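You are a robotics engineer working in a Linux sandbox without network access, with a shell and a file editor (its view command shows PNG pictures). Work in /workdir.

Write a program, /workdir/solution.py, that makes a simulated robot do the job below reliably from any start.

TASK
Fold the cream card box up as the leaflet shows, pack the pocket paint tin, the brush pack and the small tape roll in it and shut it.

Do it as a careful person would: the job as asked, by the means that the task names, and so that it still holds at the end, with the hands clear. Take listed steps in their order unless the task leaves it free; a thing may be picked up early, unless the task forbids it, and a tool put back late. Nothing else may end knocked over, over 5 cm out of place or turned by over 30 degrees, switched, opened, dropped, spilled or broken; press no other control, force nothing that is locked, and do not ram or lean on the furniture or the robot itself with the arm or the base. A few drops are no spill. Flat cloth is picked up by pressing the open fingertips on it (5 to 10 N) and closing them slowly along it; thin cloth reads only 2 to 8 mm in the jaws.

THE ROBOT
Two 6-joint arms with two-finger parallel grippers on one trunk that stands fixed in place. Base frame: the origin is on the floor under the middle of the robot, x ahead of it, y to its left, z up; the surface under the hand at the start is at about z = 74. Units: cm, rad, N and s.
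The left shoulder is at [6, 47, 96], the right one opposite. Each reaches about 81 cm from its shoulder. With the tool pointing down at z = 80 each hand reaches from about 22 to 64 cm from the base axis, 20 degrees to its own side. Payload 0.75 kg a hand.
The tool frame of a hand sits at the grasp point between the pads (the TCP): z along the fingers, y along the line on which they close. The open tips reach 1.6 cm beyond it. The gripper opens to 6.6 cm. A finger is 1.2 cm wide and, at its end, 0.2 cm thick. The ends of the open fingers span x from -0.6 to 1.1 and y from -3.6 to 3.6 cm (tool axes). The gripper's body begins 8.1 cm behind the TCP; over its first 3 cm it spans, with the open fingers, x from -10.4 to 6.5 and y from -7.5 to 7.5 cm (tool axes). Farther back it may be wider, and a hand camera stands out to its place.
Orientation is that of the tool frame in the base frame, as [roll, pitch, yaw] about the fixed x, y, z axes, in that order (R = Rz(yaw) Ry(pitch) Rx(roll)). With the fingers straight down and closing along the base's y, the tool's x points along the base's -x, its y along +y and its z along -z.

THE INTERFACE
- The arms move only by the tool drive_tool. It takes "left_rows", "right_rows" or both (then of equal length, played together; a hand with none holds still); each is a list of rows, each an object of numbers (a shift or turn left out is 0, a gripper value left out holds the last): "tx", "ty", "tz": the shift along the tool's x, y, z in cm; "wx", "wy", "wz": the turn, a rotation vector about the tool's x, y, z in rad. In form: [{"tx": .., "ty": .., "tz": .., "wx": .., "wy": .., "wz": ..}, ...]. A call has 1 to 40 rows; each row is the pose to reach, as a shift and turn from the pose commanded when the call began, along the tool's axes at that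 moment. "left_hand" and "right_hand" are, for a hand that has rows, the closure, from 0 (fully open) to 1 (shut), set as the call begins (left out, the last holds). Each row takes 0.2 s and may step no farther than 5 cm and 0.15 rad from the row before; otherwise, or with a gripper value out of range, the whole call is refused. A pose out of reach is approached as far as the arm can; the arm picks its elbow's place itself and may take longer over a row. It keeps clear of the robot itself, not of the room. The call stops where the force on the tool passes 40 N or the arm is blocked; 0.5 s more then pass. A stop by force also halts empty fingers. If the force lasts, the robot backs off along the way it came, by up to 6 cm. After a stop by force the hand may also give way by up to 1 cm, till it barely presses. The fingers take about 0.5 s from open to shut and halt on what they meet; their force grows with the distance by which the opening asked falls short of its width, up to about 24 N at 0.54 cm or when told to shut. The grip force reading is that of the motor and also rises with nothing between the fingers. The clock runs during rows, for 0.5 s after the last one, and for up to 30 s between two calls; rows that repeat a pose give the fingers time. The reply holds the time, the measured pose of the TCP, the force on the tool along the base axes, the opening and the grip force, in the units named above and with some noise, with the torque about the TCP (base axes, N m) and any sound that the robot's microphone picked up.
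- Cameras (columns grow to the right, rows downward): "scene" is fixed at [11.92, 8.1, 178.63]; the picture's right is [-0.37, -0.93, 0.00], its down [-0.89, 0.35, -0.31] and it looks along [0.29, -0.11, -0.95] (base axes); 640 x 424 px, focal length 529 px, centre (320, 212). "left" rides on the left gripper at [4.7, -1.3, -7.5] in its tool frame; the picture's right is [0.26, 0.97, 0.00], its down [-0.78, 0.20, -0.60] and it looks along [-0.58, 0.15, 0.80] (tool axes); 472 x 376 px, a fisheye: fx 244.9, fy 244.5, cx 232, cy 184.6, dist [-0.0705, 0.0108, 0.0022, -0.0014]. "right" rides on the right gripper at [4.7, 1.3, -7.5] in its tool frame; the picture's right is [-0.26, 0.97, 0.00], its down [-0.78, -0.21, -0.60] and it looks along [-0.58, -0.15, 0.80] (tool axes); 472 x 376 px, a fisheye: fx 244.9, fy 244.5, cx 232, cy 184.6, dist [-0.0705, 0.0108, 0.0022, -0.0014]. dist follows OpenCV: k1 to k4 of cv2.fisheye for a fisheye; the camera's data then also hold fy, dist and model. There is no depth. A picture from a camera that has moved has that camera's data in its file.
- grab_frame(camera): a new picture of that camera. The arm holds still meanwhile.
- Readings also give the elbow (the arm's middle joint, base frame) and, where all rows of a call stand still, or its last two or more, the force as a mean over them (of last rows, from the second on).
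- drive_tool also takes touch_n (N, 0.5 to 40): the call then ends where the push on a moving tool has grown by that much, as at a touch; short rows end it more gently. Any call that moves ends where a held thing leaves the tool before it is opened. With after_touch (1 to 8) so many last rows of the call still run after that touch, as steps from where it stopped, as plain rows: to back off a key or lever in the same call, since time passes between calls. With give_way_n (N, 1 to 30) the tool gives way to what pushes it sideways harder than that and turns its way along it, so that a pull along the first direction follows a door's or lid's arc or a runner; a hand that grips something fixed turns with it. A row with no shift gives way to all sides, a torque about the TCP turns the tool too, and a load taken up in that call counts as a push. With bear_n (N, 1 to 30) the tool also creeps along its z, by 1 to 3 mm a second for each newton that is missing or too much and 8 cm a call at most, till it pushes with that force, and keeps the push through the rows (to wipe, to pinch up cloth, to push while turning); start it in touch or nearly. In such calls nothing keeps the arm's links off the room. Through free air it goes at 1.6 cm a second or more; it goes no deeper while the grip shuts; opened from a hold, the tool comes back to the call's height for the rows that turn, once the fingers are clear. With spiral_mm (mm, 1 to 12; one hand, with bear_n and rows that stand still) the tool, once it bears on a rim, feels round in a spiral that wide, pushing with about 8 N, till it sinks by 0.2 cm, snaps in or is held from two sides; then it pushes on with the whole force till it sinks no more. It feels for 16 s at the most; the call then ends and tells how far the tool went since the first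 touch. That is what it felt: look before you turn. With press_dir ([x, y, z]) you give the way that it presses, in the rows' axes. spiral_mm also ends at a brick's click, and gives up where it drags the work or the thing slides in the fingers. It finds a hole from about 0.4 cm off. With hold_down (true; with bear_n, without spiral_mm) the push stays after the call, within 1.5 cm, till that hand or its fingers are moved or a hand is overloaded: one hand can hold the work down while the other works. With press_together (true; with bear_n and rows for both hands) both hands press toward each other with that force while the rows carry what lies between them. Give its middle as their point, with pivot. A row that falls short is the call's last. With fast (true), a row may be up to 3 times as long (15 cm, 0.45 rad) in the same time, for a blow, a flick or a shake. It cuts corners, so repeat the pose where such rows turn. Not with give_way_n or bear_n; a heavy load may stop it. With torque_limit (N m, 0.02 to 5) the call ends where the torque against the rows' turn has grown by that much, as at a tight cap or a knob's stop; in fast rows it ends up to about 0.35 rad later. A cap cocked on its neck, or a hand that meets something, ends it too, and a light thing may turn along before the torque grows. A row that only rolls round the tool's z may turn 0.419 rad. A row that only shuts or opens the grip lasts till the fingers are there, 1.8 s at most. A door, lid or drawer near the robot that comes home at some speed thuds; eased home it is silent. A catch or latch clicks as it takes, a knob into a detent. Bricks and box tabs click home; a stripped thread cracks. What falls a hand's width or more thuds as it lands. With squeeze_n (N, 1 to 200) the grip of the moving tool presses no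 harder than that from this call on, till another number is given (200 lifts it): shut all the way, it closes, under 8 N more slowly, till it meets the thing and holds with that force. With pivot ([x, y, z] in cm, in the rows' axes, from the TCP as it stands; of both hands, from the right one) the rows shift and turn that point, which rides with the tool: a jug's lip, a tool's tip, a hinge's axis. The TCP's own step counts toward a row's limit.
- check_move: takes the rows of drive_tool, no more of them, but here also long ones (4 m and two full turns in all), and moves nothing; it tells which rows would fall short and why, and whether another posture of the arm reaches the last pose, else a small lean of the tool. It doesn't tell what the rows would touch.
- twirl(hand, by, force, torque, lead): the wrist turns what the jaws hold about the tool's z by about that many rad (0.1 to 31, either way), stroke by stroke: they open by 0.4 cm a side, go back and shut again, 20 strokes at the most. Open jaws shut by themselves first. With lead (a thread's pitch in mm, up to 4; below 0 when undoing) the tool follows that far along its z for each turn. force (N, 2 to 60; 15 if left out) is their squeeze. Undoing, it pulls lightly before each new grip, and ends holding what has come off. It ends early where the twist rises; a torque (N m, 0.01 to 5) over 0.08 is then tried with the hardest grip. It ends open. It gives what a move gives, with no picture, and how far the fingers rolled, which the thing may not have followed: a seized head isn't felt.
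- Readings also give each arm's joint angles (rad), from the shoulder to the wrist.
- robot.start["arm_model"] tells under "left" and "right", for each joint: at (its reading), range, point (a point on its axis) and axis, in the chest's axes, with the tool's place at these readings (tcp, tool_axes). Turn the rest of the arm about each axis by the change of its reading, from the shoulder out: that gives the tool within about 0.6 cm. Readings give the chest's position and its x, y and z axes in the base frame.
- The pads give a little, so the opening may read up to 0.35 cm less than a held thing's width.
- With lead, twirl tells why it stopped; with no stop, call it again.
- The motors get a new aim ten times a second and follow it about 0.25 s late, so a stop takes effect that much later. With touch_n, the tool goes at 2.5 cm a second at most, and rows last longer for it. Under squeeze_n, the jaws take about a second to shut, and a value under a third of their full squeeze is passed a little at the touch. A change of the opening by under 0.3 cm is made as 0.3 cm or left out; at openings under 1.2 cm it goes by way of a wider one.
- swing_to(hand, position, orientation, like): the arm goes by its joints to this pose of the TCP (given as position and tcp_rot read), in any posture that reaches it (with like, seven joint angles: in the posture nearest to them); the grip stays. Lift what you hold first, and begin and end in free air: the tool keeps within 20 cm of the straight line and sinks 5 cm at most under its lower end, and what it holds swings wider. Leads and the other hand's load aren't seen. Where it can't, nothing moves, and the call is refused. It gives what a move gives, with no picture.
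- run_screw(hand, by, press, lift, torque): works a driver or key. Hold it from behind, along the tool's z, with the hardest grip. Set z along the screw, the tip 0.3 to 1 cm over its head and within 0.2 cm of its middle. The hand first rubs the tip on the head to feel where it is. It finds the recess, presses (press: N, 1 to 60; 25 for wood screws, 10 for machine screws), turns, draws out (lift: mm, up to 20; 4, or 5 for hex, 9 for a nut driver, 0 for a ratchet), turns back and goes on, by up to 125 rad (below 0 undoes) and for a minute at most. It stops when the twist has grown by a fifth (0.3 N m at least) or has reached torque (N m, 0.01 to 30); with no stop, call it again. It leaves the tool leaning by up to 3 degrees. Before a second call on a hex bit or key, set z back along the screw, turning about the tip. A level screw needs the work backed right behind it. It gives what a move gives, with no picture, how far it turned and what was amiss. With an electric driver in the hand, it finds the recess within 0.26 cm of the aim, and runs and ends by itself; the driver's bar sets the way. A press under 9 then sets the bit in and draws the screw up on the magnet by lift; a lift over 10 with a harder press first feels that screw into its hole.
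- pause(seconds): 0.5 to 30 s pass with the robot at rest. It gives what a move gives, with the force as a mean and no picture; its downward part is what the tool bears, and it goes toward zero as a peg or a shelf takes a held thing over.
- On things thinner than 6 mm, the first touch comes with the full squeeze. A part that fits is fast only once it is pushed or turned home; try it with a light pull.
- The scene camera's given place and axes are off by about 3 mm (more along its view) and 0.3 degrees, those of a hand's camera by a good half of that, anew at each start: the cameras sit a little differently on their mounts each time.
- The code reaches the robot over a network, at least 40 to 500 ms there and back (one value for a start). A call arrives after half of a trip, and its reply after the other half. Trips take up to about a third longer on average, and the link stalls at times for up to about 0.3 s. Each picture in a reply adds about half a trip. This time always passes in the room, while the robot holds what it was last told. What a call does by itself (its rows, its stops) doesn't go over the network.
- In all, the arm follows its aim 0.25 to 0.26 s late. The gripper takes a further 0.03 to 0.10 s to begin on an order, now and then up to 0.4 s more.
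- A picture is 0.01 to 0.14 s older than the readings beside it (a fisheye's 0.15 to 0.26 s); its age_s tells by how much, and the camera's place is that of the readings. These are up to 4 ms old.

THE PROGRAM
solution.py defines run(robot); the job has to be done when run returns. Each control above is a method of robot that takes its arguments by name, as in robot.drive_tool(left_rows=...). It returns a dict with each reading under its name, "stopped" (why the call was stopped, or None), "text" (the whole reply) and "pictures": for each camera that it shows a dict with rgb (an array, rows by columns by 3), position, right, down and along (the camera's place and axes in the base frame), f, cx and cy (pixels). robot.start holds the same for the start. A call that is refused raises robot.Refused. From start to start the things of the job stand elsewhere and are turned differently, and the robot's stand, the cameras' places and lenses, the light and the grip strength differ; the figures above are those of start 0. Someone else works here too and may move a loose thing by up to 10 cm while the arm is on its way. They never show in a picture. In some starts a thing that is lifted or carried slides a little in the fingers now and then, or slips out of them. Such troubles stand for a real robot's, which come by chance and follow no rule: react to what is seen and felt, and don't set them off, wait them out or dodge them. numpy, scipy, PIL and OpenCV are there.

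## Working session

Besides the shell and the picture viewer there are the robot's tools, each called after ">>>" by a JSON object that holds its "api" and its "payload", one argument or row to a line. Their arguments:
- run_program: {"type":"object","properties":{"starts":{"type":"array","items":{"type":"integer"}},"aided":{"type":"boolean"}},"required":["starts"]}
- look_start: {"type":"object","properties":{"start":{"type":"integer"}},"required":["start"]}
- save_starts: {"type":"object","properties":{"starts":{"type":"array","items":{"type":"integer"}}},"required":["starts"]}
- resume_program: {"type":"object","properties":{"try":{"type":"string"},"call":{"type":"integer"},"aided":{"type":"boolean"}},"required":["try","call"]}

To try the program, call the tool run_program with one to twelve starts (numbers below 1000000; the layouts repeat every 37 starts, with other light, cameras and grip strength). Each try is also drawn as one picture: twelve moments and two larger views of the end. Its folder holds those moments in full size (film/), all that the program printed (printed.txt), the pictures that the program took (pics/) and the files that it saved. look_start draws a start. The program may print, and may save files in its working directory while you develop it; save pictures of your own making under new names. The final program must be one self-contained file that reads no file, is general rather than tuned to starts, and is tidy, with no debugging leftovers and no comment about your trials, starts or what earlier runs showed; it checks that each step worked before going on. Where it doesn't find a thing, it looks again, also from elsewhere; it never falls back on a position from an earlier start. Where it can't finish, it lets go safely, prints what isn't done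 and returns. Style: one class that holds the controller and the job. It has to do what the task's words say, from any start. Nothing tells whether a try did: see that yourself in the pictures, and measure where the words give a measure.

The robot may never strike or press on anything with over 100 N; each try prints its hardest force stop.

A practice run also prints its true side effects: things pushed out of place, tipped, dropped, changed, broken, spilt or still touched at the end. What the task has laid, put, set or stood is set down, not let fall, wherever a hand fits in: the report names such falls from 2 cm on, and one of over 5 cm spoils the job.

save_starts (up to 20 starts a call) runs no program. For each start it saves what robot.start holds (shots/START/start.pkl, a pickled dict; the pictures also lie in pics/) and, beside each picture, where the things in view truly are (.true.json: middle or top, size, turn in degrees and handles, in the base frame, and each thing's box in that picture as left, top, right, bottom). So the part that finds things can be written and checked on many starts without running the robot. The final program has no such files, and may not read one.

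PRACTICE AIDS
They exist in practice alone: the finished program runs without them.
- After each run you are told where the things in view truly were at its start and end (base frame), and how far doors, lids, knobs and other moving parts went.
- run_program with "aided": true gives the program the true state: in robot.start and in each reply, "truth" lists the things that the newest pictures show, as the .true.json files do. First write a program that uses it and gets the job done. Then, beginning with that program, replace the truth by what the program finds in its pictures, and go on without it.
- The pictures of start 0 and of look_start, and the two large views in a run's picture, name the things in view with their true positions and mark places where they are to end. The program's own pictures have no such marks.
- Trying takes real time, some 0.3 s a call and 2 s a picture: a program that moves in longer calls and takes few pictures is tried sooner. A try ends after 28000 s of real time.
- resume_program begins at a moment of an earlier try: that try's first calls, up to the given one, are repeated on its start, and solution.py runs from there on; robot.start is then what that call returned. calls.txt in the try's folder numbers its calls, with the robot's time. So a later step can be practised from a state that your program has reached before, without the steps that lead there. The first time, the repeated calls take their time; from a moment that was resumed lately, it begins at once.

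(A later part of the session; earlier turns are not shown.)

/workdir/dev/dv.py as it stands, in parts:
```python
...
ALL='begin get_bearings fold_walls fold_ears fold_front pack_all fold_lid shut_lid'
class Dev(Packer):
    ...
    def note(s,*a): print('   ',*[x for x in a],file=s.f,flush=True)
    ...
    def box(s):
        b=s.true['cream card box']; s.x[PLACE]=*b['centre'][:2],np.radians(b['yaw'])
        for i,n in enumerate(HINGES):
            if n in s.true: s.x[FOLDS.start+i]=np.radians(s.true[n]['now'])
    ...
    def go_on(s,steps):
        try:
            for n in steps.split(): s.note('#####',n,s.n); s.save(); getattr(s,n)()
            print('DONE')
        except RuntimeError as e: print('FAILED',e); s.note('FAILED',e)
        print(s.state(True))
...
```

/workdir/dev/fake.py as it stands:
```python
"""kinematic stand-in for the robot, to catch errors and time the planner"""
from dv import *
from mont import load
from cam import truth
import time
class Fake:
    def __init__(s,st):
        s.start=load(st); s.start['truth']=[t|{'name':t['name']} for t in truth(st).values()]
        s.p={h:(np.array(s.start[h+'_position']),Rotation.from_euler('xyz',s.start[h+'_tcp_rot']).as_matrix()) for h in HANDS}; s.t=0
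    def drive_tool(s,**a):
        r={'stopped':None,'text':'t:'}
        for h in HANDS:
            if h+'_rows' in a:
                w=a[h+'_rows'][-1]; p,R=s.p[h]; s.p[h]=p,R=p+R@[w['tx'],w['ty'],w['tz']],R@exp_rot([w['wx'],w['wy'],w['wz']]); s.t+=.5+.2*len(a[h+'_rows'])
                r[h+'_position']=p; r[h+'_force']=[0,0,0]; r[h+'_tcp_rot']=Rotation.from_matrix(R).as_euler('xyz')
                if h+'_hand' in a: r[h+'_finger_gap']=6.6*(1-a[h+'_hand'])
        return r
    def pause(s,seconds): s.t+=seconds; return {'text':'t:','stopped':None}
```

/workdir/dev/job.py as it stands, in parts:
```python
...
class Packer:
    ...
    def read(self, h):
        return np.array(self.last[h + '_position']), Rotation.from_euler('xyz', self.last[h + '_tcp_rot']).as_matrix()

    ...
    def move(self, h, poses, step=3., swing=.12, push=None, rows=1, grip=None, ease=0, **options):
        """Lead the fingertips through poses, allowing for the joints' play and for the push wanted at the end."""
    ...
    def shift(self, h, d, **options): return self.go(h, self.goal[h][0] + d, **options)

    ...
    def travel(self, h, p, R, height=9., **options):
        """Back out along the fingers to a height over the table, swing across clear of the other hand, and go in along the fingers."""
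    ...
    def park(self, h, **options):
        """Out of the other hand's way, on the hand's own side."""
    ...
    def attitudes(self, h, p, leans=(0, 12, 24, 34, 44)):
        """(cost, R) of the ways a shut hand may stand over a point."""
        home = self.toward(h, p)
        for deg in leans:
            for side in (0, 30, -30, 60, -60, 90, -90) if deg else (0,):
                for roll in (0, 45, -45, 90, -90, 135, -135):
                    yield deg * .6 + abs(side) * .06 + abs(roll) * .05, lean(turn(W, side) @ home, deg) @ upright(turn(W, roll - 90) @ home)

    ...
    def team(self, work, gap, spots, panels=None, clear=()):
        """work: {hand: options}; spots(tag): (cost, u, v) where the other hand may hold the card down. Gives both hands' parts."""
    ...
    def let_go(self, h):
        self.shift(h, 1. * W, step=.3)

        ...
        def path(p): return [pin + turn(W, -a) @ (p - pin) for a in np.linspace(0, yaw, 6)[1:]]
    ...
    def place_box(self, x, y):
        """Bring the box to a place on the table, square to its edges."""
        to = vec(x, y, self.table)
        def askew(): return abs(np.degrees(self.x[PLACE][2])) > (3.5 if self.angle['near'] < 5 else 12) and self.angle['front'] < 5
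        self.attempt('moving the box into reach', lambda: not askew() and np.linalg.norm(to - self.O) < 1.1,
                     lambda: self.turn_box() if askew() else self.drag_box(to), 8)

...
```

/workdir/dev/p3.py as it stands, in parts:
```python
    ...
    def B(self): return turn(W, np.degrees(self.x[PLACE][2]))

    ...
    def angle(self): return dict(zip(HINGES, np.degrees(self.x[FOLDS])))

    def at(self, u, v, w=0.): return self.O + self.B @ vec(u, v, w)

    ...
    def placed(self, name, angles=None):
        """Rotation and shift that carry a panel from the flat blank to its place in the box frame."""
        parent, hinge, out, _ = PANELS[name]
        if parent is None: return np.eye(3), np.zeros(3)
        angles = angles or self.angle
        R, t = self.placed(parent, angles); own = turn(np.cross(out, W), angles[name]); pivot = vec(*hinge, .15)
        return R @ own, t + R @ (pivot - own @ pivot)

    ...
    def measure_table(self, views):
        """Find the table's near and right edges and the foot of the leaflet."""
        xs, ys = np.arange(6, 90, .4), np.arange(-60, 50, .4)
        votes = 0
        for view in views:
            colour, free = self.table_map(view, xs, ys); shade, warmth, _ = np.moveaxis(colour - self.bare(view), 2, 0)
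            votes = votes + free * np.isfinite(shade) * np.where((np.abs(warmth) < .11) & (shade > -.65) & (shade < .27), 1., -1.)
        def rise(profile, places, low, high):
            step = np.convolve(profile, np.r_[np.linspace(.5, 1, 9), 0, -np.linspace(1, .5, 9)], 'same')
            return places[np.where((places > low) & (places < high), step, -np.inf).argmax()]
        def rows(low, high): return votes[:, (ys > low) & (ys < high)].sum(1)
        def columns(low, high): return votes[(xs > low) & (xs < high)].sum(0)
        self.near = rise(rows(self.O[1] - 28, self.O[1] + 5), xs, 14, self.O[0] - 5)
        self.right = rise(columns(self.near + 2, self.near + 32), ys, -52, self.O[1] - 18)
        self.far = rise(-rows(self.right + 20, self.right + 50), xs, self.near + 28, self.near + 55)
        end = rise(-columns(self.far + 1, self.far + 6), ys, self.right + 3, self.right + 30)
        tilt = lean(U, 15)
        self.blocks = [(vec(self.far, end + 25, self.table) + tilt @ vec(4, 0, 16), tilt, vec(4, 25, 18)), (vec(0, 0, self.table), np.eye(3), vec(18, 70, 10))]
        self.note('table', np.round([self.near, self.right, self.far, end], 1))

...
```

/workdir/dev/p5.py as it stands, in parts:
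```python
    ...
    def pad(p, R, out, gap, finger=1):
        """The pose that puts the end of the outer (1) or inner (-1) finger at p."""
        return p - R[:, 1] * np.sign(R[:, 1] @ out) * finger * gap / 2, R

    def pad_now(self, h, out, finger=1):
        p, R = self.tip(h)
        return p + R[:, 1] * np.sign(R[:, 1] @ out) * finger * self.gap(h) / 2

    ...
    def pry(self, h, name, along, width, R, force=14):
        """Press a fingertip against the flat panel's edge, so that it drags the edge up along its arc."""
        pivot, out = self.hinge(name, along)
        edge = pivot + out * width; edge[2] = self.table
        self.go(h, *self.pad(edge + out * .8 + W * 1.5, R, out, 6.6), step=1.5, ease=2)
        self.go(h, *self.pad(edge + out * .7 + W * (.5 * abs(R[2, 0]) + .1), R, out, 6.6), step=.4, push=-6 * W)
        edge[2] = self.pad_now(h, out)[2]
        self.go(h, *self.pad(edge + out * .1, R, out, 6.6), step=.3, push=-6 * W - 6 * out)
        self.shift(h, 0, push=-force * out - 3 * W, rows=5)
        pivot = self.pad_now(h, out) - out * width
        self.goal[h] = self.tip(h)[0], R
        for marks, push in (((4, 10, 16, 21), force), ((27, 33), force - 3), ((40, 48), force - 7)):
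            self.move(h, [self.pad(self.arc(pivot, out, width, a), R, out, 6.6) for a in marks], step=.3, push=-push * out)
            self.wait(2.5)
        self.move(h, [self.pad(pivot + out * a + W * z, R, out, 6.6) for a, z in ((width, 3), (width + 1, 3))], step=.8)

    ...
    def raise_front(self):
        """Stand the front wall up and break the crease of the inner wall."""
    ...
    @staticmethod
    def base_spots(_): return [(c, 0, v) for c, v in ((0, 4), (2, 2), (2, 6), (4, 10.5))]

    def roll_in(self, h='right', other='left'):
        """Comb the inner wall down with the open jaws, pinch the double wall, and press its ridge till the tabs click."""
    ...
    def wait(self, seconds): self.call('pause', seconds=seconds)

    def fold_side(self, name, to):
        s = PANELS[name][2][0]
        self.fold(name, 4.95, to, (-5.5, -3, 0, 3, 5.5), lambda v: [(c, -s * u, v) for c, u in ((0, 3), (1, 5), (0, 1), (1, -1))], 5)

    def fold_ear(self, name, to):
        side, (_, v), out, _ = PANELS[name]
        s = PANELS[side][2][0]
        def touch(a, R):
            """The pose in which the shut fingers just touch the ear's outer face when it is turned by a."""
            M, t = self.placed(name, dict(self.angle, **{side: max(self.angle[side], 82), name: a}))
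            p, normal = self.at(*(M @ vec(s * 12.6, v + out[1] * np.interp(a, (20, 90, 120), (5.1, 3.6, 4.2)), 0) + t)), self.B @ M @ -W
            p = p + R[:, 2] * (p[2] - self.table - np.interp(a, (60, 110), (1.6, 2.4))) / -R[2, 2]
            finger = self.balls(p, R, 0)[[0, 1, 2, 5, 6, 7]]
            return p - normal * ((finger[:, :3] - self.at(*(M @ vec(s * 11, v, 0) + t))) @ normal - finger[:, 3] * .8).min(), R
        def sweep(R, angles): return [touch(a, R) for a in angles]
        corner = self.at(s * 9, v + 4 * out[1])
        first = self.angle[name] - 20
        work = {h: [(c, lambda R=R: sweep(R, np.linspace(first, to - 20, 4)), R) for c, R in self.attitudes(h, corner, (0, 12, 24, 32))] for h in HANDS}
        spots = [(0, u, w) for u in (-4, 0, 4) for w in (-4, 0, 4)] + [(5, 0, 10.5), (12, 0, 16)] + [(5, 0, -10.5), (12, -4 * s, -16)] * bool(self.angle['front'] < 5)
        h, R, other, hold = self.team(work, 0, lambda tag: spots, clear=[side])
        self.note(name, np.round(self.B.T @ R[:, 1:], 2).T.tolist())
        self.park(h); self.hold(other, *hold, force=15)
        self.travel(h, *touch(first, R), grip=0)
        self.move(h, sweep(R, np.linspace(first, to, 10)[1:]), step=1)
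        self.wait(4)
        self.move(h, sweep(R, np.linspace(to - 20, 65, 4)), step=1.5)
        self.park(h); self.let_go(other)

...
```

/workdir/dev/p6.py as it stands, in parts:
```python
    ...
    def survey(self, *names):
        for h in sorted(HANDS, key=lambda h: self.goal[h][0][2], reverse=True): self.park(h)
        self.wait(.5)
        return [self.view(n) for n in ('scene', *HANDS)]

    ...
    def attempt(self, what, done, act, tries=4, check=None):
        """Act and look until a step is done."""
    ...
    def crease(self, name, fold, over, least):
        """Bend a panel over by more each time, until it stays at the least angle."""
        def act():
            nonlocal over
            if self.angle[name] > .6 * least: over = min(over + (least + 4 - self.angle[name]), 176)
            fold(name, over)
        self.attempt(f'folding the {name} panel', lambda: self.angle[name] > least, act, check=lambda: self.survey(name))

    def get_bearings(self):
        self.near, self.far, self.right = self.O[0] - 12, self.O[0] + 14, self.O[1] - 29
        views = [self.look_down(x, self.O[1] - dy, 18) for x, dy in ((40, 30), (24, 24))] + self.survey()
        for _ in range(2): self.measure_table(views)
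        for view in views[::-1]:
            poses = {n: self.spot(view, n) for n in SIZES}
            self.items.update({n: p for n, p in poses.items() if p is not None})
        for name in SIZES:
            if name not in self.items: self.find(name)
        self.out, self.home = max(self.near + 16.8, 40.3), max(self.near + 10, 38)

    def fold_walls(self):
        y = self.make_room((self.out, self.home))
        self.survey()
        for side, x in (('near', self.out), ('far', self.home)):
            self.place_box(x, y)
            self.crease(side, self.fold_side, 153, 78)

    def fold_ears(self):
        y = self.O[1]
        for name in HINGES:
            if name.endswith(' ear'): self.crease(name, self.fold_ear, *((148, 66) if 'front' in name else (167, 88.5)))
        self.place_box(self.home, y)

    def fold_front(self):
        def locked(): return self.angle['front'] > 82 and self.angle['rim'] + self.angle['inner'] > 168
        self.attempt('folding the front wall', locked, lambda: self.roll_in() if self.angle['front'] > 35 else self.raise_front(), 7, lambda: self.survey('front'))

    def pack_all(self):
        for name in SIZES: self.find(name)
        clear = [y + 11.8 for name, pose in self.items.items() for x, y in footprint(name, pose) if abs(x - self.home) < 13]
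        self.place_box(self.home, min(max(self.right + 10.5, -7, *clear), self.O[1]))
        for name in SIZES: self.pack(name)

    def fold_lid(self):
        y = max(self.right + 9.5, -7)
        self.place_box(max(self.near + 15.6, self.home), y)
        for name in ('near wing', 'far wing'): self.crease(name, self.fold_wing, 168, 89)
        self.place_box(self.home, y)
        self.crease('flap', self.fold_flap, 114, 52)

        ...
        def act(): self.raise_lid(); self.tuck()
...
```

```bash
cd /workdir/dev; python3 - <<'E'
s=open('p5.py').read()
s=s.replace("""    def base_spots(_): return [(c, 0, v) for c, v in ((0, 4), (2, 2), (2, 6), (4, 10.5))]""","""    def base_spots(_): return [(c, 0, v) for c, v in ((0, 3.5), (1, 1.5), (2, 5.5), (2, -.5))]""")
s=s.replace("""for c, u in ((0, 3), (1, 5), (0, 1), (1, -1))], 5)
""","""for c, u in ((0, 3), (1, 5), (0, 1), (1, -1))], 7)

    def right_side(self, name):
        \"\"\"Push a side upright again; the crease's friction keeps it there.\"\"\"
        s = PANELS[name][2][0]
        def touch(a, v, R):
            M, t = self.placed(name, dict(self.angle, **{name: a}))
            return self.at(*(M @ vec(s * 13.6, v, -.7) + t)) + 1.4 * R[:, 2], R
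        first = self.angle[name] - 18
        work = {h: [(c, [touch(a, v, R) for a in (first, 95)], (v, R)) for v in (-4, 0, 4) for c, R in self.attitudes(h, self.at(s * 9, v), (0, 12, 24, 32))] for h in HANDS}
        h, (v, R), other, hold = self.team(work, 0, self.any_spots)
        self.park(h); self.hold(other, *hold, force=15)
        self.travel(h, *touch(first, v, R), grip=0)
        self.move(h, [touch(95, v, R)], step=.4, push=-2 * s * self.B[:, 0])
        self.wait(2)
        self.move(h, [touch(70, v, R)], step=.5)
        self.park(h); self.let_go(other)

    def any_spots(self, _):
        return [(0, u, v) for u in (-4, 0, 4) for v in (-4, 0, 4)] + [(5, 0, 10.5), (12, 0, 16)] + [(5, 0, -10.5), (12, 0, -16)] * bool(self.angle['front'] < 5)
""")
s=s.replace("""        spots = [(0, u, w) for u in (-4, 0, 4) for w in (-4, 0, 4)] + [(5, 0, 10.5), (12, 0, 16)] + [(5, 0, -10.5), (12, -4 * s, -16)] * bool(self.angle['front'] < 5)
        h, R, other, hold = self.team(work, 0, lambda tag: spots, clear=[side])""","""        h, R, other, hold = self.team(work, 0, self.any_spots, clear=[side])""")
s=s.replace("""        self.go(h, *self.pad(edge + out * .7 + W * (.5 * abs(R[2, 0]) + .1), R, out, 6.6), step=.4, push=-6 * W)
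        edge[2] = self.pad_now(h, out)[2]
        self.go(h, *self.pad(edge + out * .1, R, out, 6.6), step=.3, push=-6 * W - 6 * out)""","""        self.go(h, *self.pad(edge + out * .7 + W * (.5 * abs(R[2, 0]) + .1), R, out, 6.6), step=.4, push=-5 * W)
        edge[2] = self.pad_now(h, out)[2]
        self.go(h, *self.pad(edge + out * .1, R, out, 6.6), step=.3, push=-4 * W - 5 * out)""")
open('p5.py','w').write(s)
s=open('p3.py').read()
s=s.replace("vec(18, 70, 10))","vec(17.7, 70, 11.3))")
open('p3.py','w').write(s)
s=open('p6.py').read()
s=s.replace("self.out, self.home = max(self.near + 16.8, 40.3), max(self.near + 10, 38)","self.out, self.home, self.low = max(self.near + 16.8, 40.3), max(self.near + 10, 40.3), max(self.near + 10, 38)")
s=s.replace("self.crease(side, self.fold_side, 153, 78)","self.crease(side, self.fold_side, 162, 89)")
s=s.replace("""        self.attempt('folding the front wall', locked, lambda: self.roll_in() if self.angle['front'] > 35 else self.raise_front(), 7, lambda: self.survey('front'))""",
"""        def act():
            for side in ('near', 'far'):
                if self.angle[side] < 87 and righted.count(side) < 2:
                    righted.append(side)
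                    return self.right_side(side)
            self.roll_in() if self.angle['front'] > 35 else self.raise_front()
        righted = []
        self.attempt('folding the front wall', locked, act, 10, lambda: self.survey('near', 'far', 'front'))""")
s=s.replace("""if abs(x - self.home) < 13]
        self.place_box(self.home, min(""","""if abs(x - self.low) < 13]
        self.place_box(self.low, min(""")
s=s.replace("""        self.place_box(max(self.near + 15.6, self.home), y)""","""        self.place_box(max(self.near + 15.6, 39.5), y)""")
s=s.replace("""        self.place_box(self.home, y)
        self.crease('flap'""","""        self.place_box(self.low, y)
        self.crease('flap'""")
open('p6.py','w').write(s)
E
./mk; timeout 500 python3 t18.py 2>&1 | cut -c1-200 | head -60
```

```text
0 (20.5, -27) y=4 0.3s | brush [ 38. -21.]->[ 38.5 -22. ] c1 0.0s || pack y=-4.1 0(0s) 5(0s) 0(0s)
1 (20.5, -27) y=3 0.6s | paint [ 35. -21.]->[ 35.  -23.5] c1 0.0s | tape  [ 50. -10.]->[ 56.  -12.5] c5 0.2s || pack y=-7.0 1(0s) 2(0s) 5(0s)
2 (20.5, -27) y=4 0.4s | brush [ 40. -17.]->[ 40. -22.] c1 0.0s || pack y=-3.6 0(0s) 1(0s) 0(0s)
3 (20.5, -22) y=3 0.6s | brush [34. -6.]->[ 48.  -19.5] c0 0.0s | tape  [ 34. -15.]->[ 25.  -15.5] c0 0.0s || pack y=-1.2 0(0s) 23(0s) 0(0s)
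4 (20.5, -27) y=6 0.5s | brush [ 42. -20.]->[ 42.5 -20. ] c1 0.0s || pack y=-1.6 0(0s) 201(0s) 0(0s)
5 (25.5, -22) y=6 1.0s | paint [ 53. -10.]->[ 57.5 -15. ] c11 0.0s | brush [35. -9.]->[ 46. -19.] c0 0.0s || pack y=-2.5 0(0s) 7(0s) 0(0s)
6 (25.5, -27) y=3 0.6s | brush [ 49. -20.]->[ 49.  -19.5] c1 0.0s | tape  [ 36. -17.]->[ 31.  -20.5] c0 0.0s || pack y=-6.0 0(0s) 7(0s) 0(0s)
7 (20.5, -17) y=10 1.4s | brush [34.  1.]->[ 28.  -12.5] c0 0.0s | tape  [38. -9.]->[ 45.  -13.5] c0 0.0s | paint [53. -8.]->[53.  -8.5] c11 0.0s || pack y=5.6 20(0s) 7(0s) 5(0s)
8 (20.5, -27) y=5 0.5s | paint [ 49. -17.]->[ 48.5 -18. ] c1 0.0s || pack y=-2.4 2(0s) 2(0s) 0(0s)
9 (25.5, -22) y=6 0.8s | brush [ 47. -13.]->[ 46.5 -18.5] c2 0.0s | tape  [ 35. -14.]->[ 31.  -17.5] c0 0.0s || pack y=-3.1 0(0s) 5(0s) 0(0s)
10 (30.5, -22) y=8 1.0s | brush [50. -9.]->[ 50.5 -14.5] c2 0.0s | paint [60. -8.]->[ 39.  -18.5] c136 0.2s || pack y=-1.0 5(0s) 2(0s) 5(0s)
11 (20.5, -27) y=4 0.4s | brush [ 40. -15.]->[ 40.5 -22. ] c1 0.0s || pack y=-6.8 0(0s) 12(0s) 0(0s)
12 (20.5, -37) y=0.5 0.3s | paint [ 41. -30.]->[ 40.5 -29.5] c1 0.0s || pack y=-7.0 2(0s) 2(0s) 0(0s)
13 (20.5, -37) y=0.5 0.0s || pack y=-7.0 1(0s) 6(0s) 0(0s)
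14 (20.5, -27) y=7 0.5s | paint [ 36. -15.]->[ 36.5 -19.5] c1 0.0s || pack y=3.0 12(0s) 2(0s) 5(0s)
15 (25.5, -17) y=12 1.5s | paint [38. -8.]->[ 46.  -12.5] c2 0.0s | brush [57. -3.]->[ 57.5 -14.5] c238 0.2s || pack y=1.6 5(0s) 2(0s) 2(0s)
16 (20.5, -32) y=7 0.4s || pack y=-1.5 2(0s) 0(0s) 0(0s)
17 (20.5, -27) y=3 0.6s | brush [ 45. -19.]->[ 46. -22.] c1 0.0s | tape  [ 35. -15.]->[ 31.  -20.5] c0 0.0s || pack y=-6.1 0(0s) 2(0s) 0(0s)
18 (25.5, -32) y=4 0.1s || pack y=-7.0 6(0s) 18(0s) 0(0s)
19 (30.5, -32) y=7 0.2s || pack y=-1.8 5(0s) 1(0s) 0(0s)
```

```bash
cd /workdir/dev; cat > ../solution.py <<'E'
import sys; sys.path.insert(0,'/workdir/dev')
from dv import *
def run(robot):
    c=Dev(robot); c.digits=0; c.box(); h='right'; c.park(h)
    for k in range(2):
        c.shift(h,2*W,step=.4); c.note('test',c.read(h)[0]); c.shift(h,-2*W,step=.4); c.note('test',c.read(h)[0])
        if not k: c.astray.add(h); c.park(h); c.note('swung',c.read(h)[0],c.aim[h][0])
    c.go_on(ALL)
E
```

```text
(no output)
```

>>> {"api": "run_program", "payload": {
  "starts": [13,3,5],
  "aided": true
}}

```text
start 13: the program ran to its end; ended at 599 s after 255 calls; force stops 0; side effects: none; picture: runs/045_start13/film.png
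truly, at the start (base frame, cm): cream card box middle [39.9, 2.0, 74.1], turned 0.0 degrees; pocket paint tin middle [62.4, -29.0, 74.8], turned -166.0 degrees; cream card box inside top [39.9, 2.2, 74.3], turned 0.0 degrees; brush pack middle [41.8, -26.2, 74.8], turned 32.0 degrees; small tape roll middle [28.0, -22.1, 74.9], turned 157.0 degrees; cream card box left side middle [28.8, 2.1, 74.1], turned to 0.0 degrees (shut 90.0, open 0.0); cream card box front wall middle [39.9, -8.6, 74.1], turned to -0.0 degrees (shut 90.0, open 0.0); cream card box back wall middle [39.9, 12.7, 74.1], turned to -0.0 degrees (shut 90.0, open 0.0); cream card box left front ear middle [28.8, -8.7, 74.1], turned to -0.0 degrees (shut 90.0, open 0.0); cream card box left back ear middle [28.8, 12.7, 74.1], turned to 0.0 degrees (shut 90.0, open 0.0); cream card box wall top middle [39.9, -11.4, 74.1], turned to -0.0 degrees (shut 90.0, open 0.0); cream card box right side middle [51.0, 2.0, 74.1], turned to 0.0 degrees (shut 90.0, open 0.0); cream card box inner wall middle [39.9, -14.1, 74.1], turned to 0.0 degrees (shut 90.0, open 0.0); cream card box right front ear middle [51.0, -8.7, 74.1], turned to -0.0 degrees (shut 90.0, open 0.0); cream card box right back ear middle [51.0, 12.6, 74.1], turned to 0.0 degrees (shut 90.0, open 0.0); cream card box lid middle [40.0, 22.8, 74.1], turned to 0.0 degrees (shut 90.0, open 0.0)
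truly, at the end (base frame, cm): cream card box middle [39.0, 2.4, 74.2], turned -4.0 degrees; pocket paint tin middle [62.4, -29.0, 74.8], turned -166.0 degrees; cream card box inside top [39.0, 2.5, 74.3], turned -4.0 degrees; brush pack middle [41.8, -26.2, 74.8], turned 32.0 degrees; small tape roll middle [28.0, -22.1, 74.9], turned 157.0 degrees; grey paint pot middle [30.5, 43.8, 75.2], turned 90.0 degrees; violet paint pot middle [37.1, 43.8, 75.2], turned 90.0 degrees; cream card box lid flap middle [40.9, 32.7, 74.2], turned to 0.0 degrees (shut 90.0, open 0.0); cream card box left lid wing middle [30.2, 24.0, 74.2], turned to 0.0 degrees (shut 90.0, open 0.0); cream card box inner wall middle [38.0, -13.8, 74.3], turned to 1.3 degrees (shut 90.0, open 0.0); cream card box left front ear middle [27.9, -7.1, 76.6], turned to -38.6 degrees (shut 90.0, open 0.0); black paint pot middle [30.5, 50.2, 75.2], turned 90.0 degrees; cream card box wall top middle [38.2, -11.0, 74.2], turned to 0.7 degrees (shut 90.0, open 0.0); ochre paint pot middle [43.7, 43.8, 75.2], turned 90.0 degrees; cream card box lid middle [40.3, 23.0, 74.2], turned to -0.0 degrees (shut 90.0, open 0.0); lemon yellow paint pot middle [37.1, 50.2, 75.2], turned 90.0 degrees
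truly, parts that move: cream card box left side turns from 90 (shut) to 0 (open) degrees: 0 at the start, 0 to 159.4 on the way, 91 at the end; cream card box front wall turns from 90 (shut) to 0 (open) degrees: -0 at the start, -2.6 to 0.9 on the way, 0.5 at the end; cream card box back wall turns from 90 (shut) to 0 (open) degrees: -0 at the start, -0 to 0.6 on the way, 0 at the end; cream card box left front ear turns from 90 (shut) to 0 (open) degrees: -0 at the start, -73.5 to -0 on the way, -38.6 at the end; cream card box left back ear turns from 90 (shut) to 0 (open) degrees: 0 at the start, -73.5 to 0 on the way, -38.7 at the end; cream card box wall top turns from 90 (shut) to 0 (open) degrees: -0 at the start, -0 to 1.1 on the way, 0.7 at the end; cream card box right side turns from 90 (shut) to 0 (open) degrees: 0 at the start, 0 to 147.3 on the way, 87.4 at the end; cream card box inner wall turns from 90 (shut) to 0 (open) degrees: 0 at the start, 0 to 1.4 on the way, 1.3 at the end
FAILED folding the far panel
N=91.0 nf=-39.0 nb=-39.0 rim=1.0 F=87.0 in=1.0 ff=-10.0 fb=-14.0 B=39.0,2.4,0.1/-4/0

start 3: the program ran to its end; ended at 803 s after 417 calls; force stops 3, the hardest at 40 N; side effects: none; picture: runs/045_start3/film.png
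truly, at the start (base frame, cm): cream card box middle [38.8, 17.7, 74.1], turned 36.0 degrees; pocket paint tin middle [64.3, -14.1, 74.8], turned -2.0 degrees; cream card box inside top [38.7, 17.8, 74.3], turned 36.0 degrees; brush pack middle [34.0, -5.6, 74.8], turned -11.0 degrees; small tape roll middle [34.2, -15.3, 74.9], turned 36.0 degrees; cream card box left side middle [29.7, 11.2, 74.1], turned to 0.0 degrees (shut 90.0, open 0.0); cream card box left back ear middle [23.6, 19.8, 74.1], turned to 0.0 degrees (shut 90.0, open 0.0); cream card box left front ear middle [36.0, 2.5, 74.1], turned to -0.0 degrees (shut 90.0, open 0.0); cream card box back wall middle [32.6, 26.3, 74.1], turned to -0.0 degrees (shut 90.0, open 0.0); cream card box front wall middle [45.0, 9.0, 74.1], turned to -0.0 degrees (shut 90.0, open 0.0); cream card box wall top middle [46.6, 6.8, 74.1], turned to -0.0 degrees (shut 90.0, open 0.0); cream card box right side middle [47.8, 24.2, 74.1], turned to 0.0 degrees (shut 90.0, open 0.0); cream card box inner wall middle [48.2, 4.5, 74.1], turned to -0.0 degrees (shut 90.0, open 0.0); cream card box left lid wing middle [18.4, 28.9, 74.1], turned to 0.0 degrees (shut 90.0, open 0.0); cream card box right back ear middle [41.7, 32.7, 74.1], turned to 0.0 degrees (shut 90.0, open 0.0); cream card box lid middle [26.7, 34.5, 74.1], turned to -0.0 degrees (shut 90.0, open 0.0)
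truly, at the end (base frame, cm): cream card box middle [45.1, 10.1, 74.2], turned 23.0 degrees; pocket paint tin middle [64.3, -14.1, 74.8], turned -2.0 degrees; cream card box inside top [45.0, 10.3, 74.4], turned 23.0 degrees; brush pack middle [49.3, -19.7, 74.8], turned -1.0 degrees; small tape roll middle [27.4, -15.3, 74.9], turned 37.0 degrees; cream card box lid flap middle [33.1, 38.1, 74.2], turned to 0.0 degrees (shut 90.0, open 0.0); cream card box lid middle [36.9, 29.2, 74.1], turned to 0.1 degrees (shut 90.0, open 0.0); grey paint pot middle [30.5, 58.8, 75.2], turned 90.0 degrees; violet paint pot middle [37.1, 58.8, 75.2], turned 90.0 degrees; cream card box left lid wing middle [27.5, 25.5, 74.2], turned to 0.1 degrees (shut 90.0, open 0.0); cream card box right lid wing middle [46.1, 33.5, 74.2], turned to 0.1 degrees (shut 90.0, open 0.0); cream card box left front ear middle [43.1, -0.5, 76.7], turned to 64.8 degrees (shut 90.0, open 0.0); ochre paint pot middle [43.7, 58.8, 75.2], turned 90.0 degrees; cream card box left side middle [37.1, 6.8, 76.7], turned to 91.3 degrees (shut 90.0, open 0.0); black paint pot middle [30.5, 65.2, 75.2], turned 90.0 degrees; lemon yellow paint pot middle [37.1, 65.2, 75.2], turned 90.0 degrees
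truly, parts that move: cream card box left side turns from 90 (shut) to 0 (open) degrees: 0 at the start, 0 to 160.5 on the way, 91.3 at the end; cream card box left back ear turns from 90 (shut) to 0 (open) degrees: 0 at the start, -77.3 to 0.1 on the way, -42.2 at the end; cream card box left front ear turns from 90 (shut) to 0 (open) degrees: -0 at the start, -77.3 to 113.4 on the way, 64.8 at the end; cream card box back wall turns from 90 (shut) to 0 (open) degrees: -0 at the start, -0 to 1.8 on the way, 0.5 at the end; cream card box front wall turns from 90 (shut) to 0 (open) degrees: -0 at the start, -7.5 to 0.1 on the way, -2.2 at the end; cream card box wall top turns from 90 (shut) to 0 (open) degrees: -0 at the start, -0.1 to 3.6 on the way, 0.5 at the end; cream card box right side turns from 90 (shut) to 0 (open) degrees: 0 at the start, 0 to 158.2 on the way, 92 at the end; cream card box inner wall turns from 90 (shut) to 0 (open) degrees: -0 at the start, -0 to 2.2 on the way, 1.3 at the end
FAILED folding the near front ear panel
N=91.0 nb=-42.0 nf=65.0 fr=-2.0 F=92.0 in=1.0 fb=-34.0 ff=-28.0 B=45.1,10.1,0.1/23/1

start 5: the program ran to its end; ended at 753 s after 366 calls; force stops 1, the hardest at 40 N; side effects: none; picture: runs/045_start5/film.png
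truly, at the start (base frame, cm): cream card box middle [45.4, 14.1, 74.1], turned 25.0 degrees; pocket paint tin middle [52.9, -9.8, 74.8], turned -68.0 degrees; cream card box inside top [45.3, 14.3, 74.3], turned 25.0 degrees; brush pack middle [35.3, -9.4, 74.8], turned 17.0 degrees; small tape roll middle [30.8, -16.9, 74.9], turned 177.0 degrees; cream card box left side middle [35.3, 9.4, 74.1], turned to 0.0 degrees (shut 90.0, open 0.0); cream card box left back ear middle [30.8, 19.0, 74.1], turned to 0.0 degrees (shut 90.0, open 0.0); cream card box back wall middle [40.9, 23.8, 74.1], turned to -0.0 degrees (shut 90.0, open 0.0); cream card box left front ear middle [39.8, -0.3, 74.1], turned to -0.0 degrees (shut 90.0, open 0.0); cream card box left lid wing middle [27.3, 28.9, 74.1], turned to 0.0 degrees (shut 90.0, open 0.0); cream card box front wall middle [49.8, 4.5, 74.1], turned to -0.0 degrees (shut 90.0, open 0.0); cream card box wall top middle [51.0, 2.0, 74.1], turned to -0.0 degrees (shut 90.0, open 0.0); cream card box lid middle [36.6, 32.9, 74.1], turned to 0.0 degrees (shut 90.0, open 0.0); cream card box inner wall middle [52.2, -0.5, 74.1], turned to 0.0 degrees (shut 90.0, open 0.0); cream card box right side middle [55.4, 18.8, 74.1], turned to 0.0 degrees (shut 90.0, open 0.0); cream card box right back ear middle [51.0, 28.4, 74.1], turned to 0.0 degrees (shut 90.0, open 0.0)
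truly, at the end (base frame, cm): cream card box middle [46.5, 8.6, 74.2], turned 9.0 degrees; pocket paint tin middle [57.7, -14.9, 74.8], turned 179.0 degrees; cream card box inside top [46.5, 8.7, 74.3], turned 9.0 degrees; brush pack middle [40.3, -19.0, 74.8], turned -1.0 degrees; small tape roll middle [30.8, -16.9, 74.9], turned 177.0 degrees; cream card box lid flap middle [41.9, 38.6, 74.1], turned to 0.0 degrees (shut 90.0, open 0.0); cream card box left lid wing middle [33.4, 27.9, 74.2], turned to 0.0 degrees (shut 90.0, open 0.0); cream card box left front ear middle [38.6, -3.5, 76.4], turned to -5.3 degrees (shut 90.0, open 0.0); grey paint pot middle [35.5, 58.8, 75.2], turned 90.0 degrees; cream card box lid middle [43.4, 29.1, 74.1], turned to -0.0 degrees (shut 90.0, open 0.0); violet paint pot middle [42.1, 58.8, 75.2], turned 90.0 degrees; cream card box inner wall middle [48.9, -7.4, 74.2], turned to 0.0 degrees (shut 90.0, open 0.0); cream card box left back ear middle [35.4, 17.6, 76.4], turned to -5.3 degrees (shut 90.0, open 0.0); cream card box wall top middle [48.5, -4.7, 74.2], turned to -0.0 degrees (shut 90.0, open 0.0); cream card box left side middle [37.2, 7.2, 76.5], turned to 73.1 degrees (shut 90.0, open 0.0); cream card box front wall middle [48.1, -1.9, 74.2], turned to 0.0 degrees (shut 90.0, open 0.0)
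truly, parts that move: cream card box left side turns from 90 (shut) to 0 (open) degrees: 0 at the start, 0 to 142.3 on the way, 73.1 at the end; cream card box left back ear turns from 90 (shut) to 0 (open) degrees: 0 at the start, -18.3 to 0 on the way, -5.3 at the end; cream card box back wall turns from 90 (shut) to 0 (open) degrees: -0 at the start, -0 to -0 on the way, 0 at the end; cream card box left front ear turns from 90 (shut) to 0 (open) degrees: -0 at the start, -18.4 to -0 on the way, -5.3 at the end; cream card box left lid wing turns from 90 (shut) to 0 (open) degrees: 0 at the start, 0 to 0 on the way, 0 at the end; cream card box front wall turns from 90 (shut) to 0 (open) degrees: -0 at the start, -0 to 0.1 on the way, 0 at the end; cream card box wall top turns from 90 (shut) to 0 (open) degrees: -0 at the start, -0 to -0 on the way, -0 at the end; cream card box lid turns from 90 (shut) to 0 (open) degrees: 0 at the start, 0 to 0 on the way, -0 at the end
FAILED folding the near panel
N=73.0 nb=-5.0 nf=-5.0 B=46.5,8.6,0.1/9/0
```

```bash
cd /workdir/dev; ./lq 045
```

```text
/workdir/runs/045_start5
    test [ 29.92 -10.84  94.03]
    test [ 30.08 -10.76  92.21]
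    swung [ 30.01 -10.9   91.33] [ 30.1  -10.91  91.4 ]
    test [ 30.   -10.95  93.31]
    test [ 29.98 -10.88  91.29]
    ##### begin 6
    [-1.34 -0.05 -0.17  2.58  1.09 -0.54] [ 0.31 -0.09  0.08] [  0.71 -11.41   1.5   -6.33 -11.45   5.17]
    [-0.49 -0.53  1.52  0.86 -1.24  2.68] [ 0.13 -0.   -0.12] [ -0.6  -23.95  -9.14   0.43   0.88  -0.46]
    ##### get_bearings 68
    STATE B=45.4,14.1,0/25/0
    table [ 25.6 -22.   65.2  -6.4]
    table [ 25.6 -22.   65.2  -6. ]
    spot paint tin scene [ 53.3  -9.4 112.5] err [0.4 0.4] 1 tilt 0
    fit paint tin right [ 52.63  -9.94 112.31  -0.43] 0.11 36
    ##### fold_walls 79
    room 7 [('brush pack', array([ 40.1, -19. ,   0. ])), ('paint tin', array([ 57.1, -14.5,   0. ]))]
    grasp brush pack 0 [ 0.  0. -1.] -17
    spot brush pack right [ 40.  -19.2  -0.8] err [-0.3 -0.2] 0 tilt 0
    spot tape roll right [ 30.6 -17.2   0. ] err [-0.2 -0.3]  tilt 0
    room 6 [('paint tin', array([ 57.6, -15. ,   0. ]))]
    grasp paint tin 17 [ 0.21 -0.1  -0.97] -113
    spot paint tin right [ 57.4 -15.1 178.6] err [-0.3 -0.2] 0 tilt 0
    room 6 []
    STATE B=45.4,14.1,0/25/0
    == moving the box into reach
    presser 22
    presser 0
    STATE B=50.9,15.1,0.1/4/0
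    == moving the box into reach
    presser 21
    presser 0
    STATE B=51.9,15.2,0.1/1/0
    == moving the box into reach
    presser 0
    STATE B=44.5,7.5,0.1/5/0
    == moving the box into reach
    presser 0
    presser 0
    STATE B=45.9,7.6,0.1/2/0
    == moving the box into reach
    presser 0
    STATE B=43.1,6.3,0.1/3/0
    == folding the near panel
    team right 0 19 ((5), 0) lean [0.12 0.39 0.91]
    near 0 -4 [10]
#251  r -8.7,-0.1,2.1 e0.6,0.1,-0.2 F-13,1,-7 g6.6 | N=18 B=44.3,6.6,0/4/0
#252 wait | N=21
#253  r -6.1,-1.1,3.9 e2.8,-0.9,0.7 F-1,-1,-5 g6.6 | N=8
#264  r -10,0,0.5 e0.4,0.1,0 F-24,-14,8 g6.6 | N=9
#265  r -8.6,0.2,3.2 e1.1,0.2,1 F-11,-0,-1 g6.6 | N=46 B=44.4,6.7,0/4/0
#266 wait | N=65
#267  r -6.7,-0.9,3.7 e2.5,-0.9,0.6 F-4,-4,-6 g6.6 | N=70
#268 wait | N=72
#269  r -6.8,-0.7,4.3 e1.6,-0.7,0.1 F-12,-15,-0 g6.6 | N=71
#271  r -10.8,-0,3.5 e0.2,-0,0 F9,14,-4 g6.6 | N=38
#275  r -13,-3.8,1.3 e0,0.2,0.3 F1,2,4 g3.3 | N=23
#276  r -9,-3.8,3.4 e-0.1,0.2,0 F-10,-10,2 g3.3 | N=65
#277  r -4.6,-3.8,2.3 e-1.2,0.3,0.5 F7,8,5 g3.3 | N=142 nb=-18 nf=-18 B=44.5,6.8,0/4/0 stopped in row 11 (right hand): the force on the tool passed its limit at 40 N (the
    BACK OFF stopped in row 11 (right hand): the force on the tool passed its limit at 40 N (the readings are from after the stop); the commanded pose is now the measured
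#278  r -4.4,-3.6,2.7 e0.2,0.2,0.5 F4,6,-4 g4.5 | N=77 nb=-5 nf=-5 B=47,7.4,0.1/8/0
#279  r -4.7,-4,10.7 e0.2,0.3,1.5 F1,2,-4 g4.5 | N=73 B=47.6,7.6,0.1/8/0
    STATE N=73 nb=-5 nf=-5 B=47.6,7.6,0.1/9/0
    == folding the near panel
    team right 10 18 ((3), 0) lean [0.14 0.38 0.91]
    near 0 -4 [20]
#301  r -12.3,-3.4,3 e0.6,0.6,1.9 F1,2,6 g3.3 | N=77
#302  r -8.2,-3.8,5.1 e0.7,0.2,1.7 F-12,-9,1 g3.3 | N=78
#303  r -3.3,-4.1,0.8 e-0.2,-0.1,-0.1 F-13,-10,2 g3.3 | N=73
    STATE N=73 nb=-5 nf=-5 B=47.2,8,0.1/9/0
    == folding the near panel
    team right 8 20 ((5), -3) lean [-0.07  0.4   0.91]
    near -3 -5.5 [20]
#327  r -12.6,-5.3,2.4 e0.3,0.2,1.4 F-4,-4,4 g3.3 | N=76
#328  r -8.1,-5.3,5 e0.8,0.2,1.6 F-10,-9,2 g3.3 | N=78
#329  r -3.4,-5.8,0.8 e-0.2,-0.3,-0 F-10,-9,4 g3.3 | N=73
    STATE N=73 nb=-5 nf=-5 B=46.6,8.4,0.1/9/0
    == folding the near panel
    team right 10 18 ((3), 0) lean [0.14 0.38 0.91]
    near 0 -4 [20]
#353  r -12.5,-3.5,2.5 e0.5,0.5,1.4 F-2,-0,4 g3.3 | N=78 B=46.6,8.5,0/9/0
#354  r -8.1,-3.7,5 e0.8,0.3,1.6 F-8,-6,2 g3.3 | N=79
#355  r -3.4,-4.2,0.6 e-0.2,-0.2,-0.2 F-13,-10,4 g3.3 | N=73
    STATE N=73 nb=-5 nf=-5 B=46.5,8.6,0.1/9/0
    FAILED folding the near panel
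```

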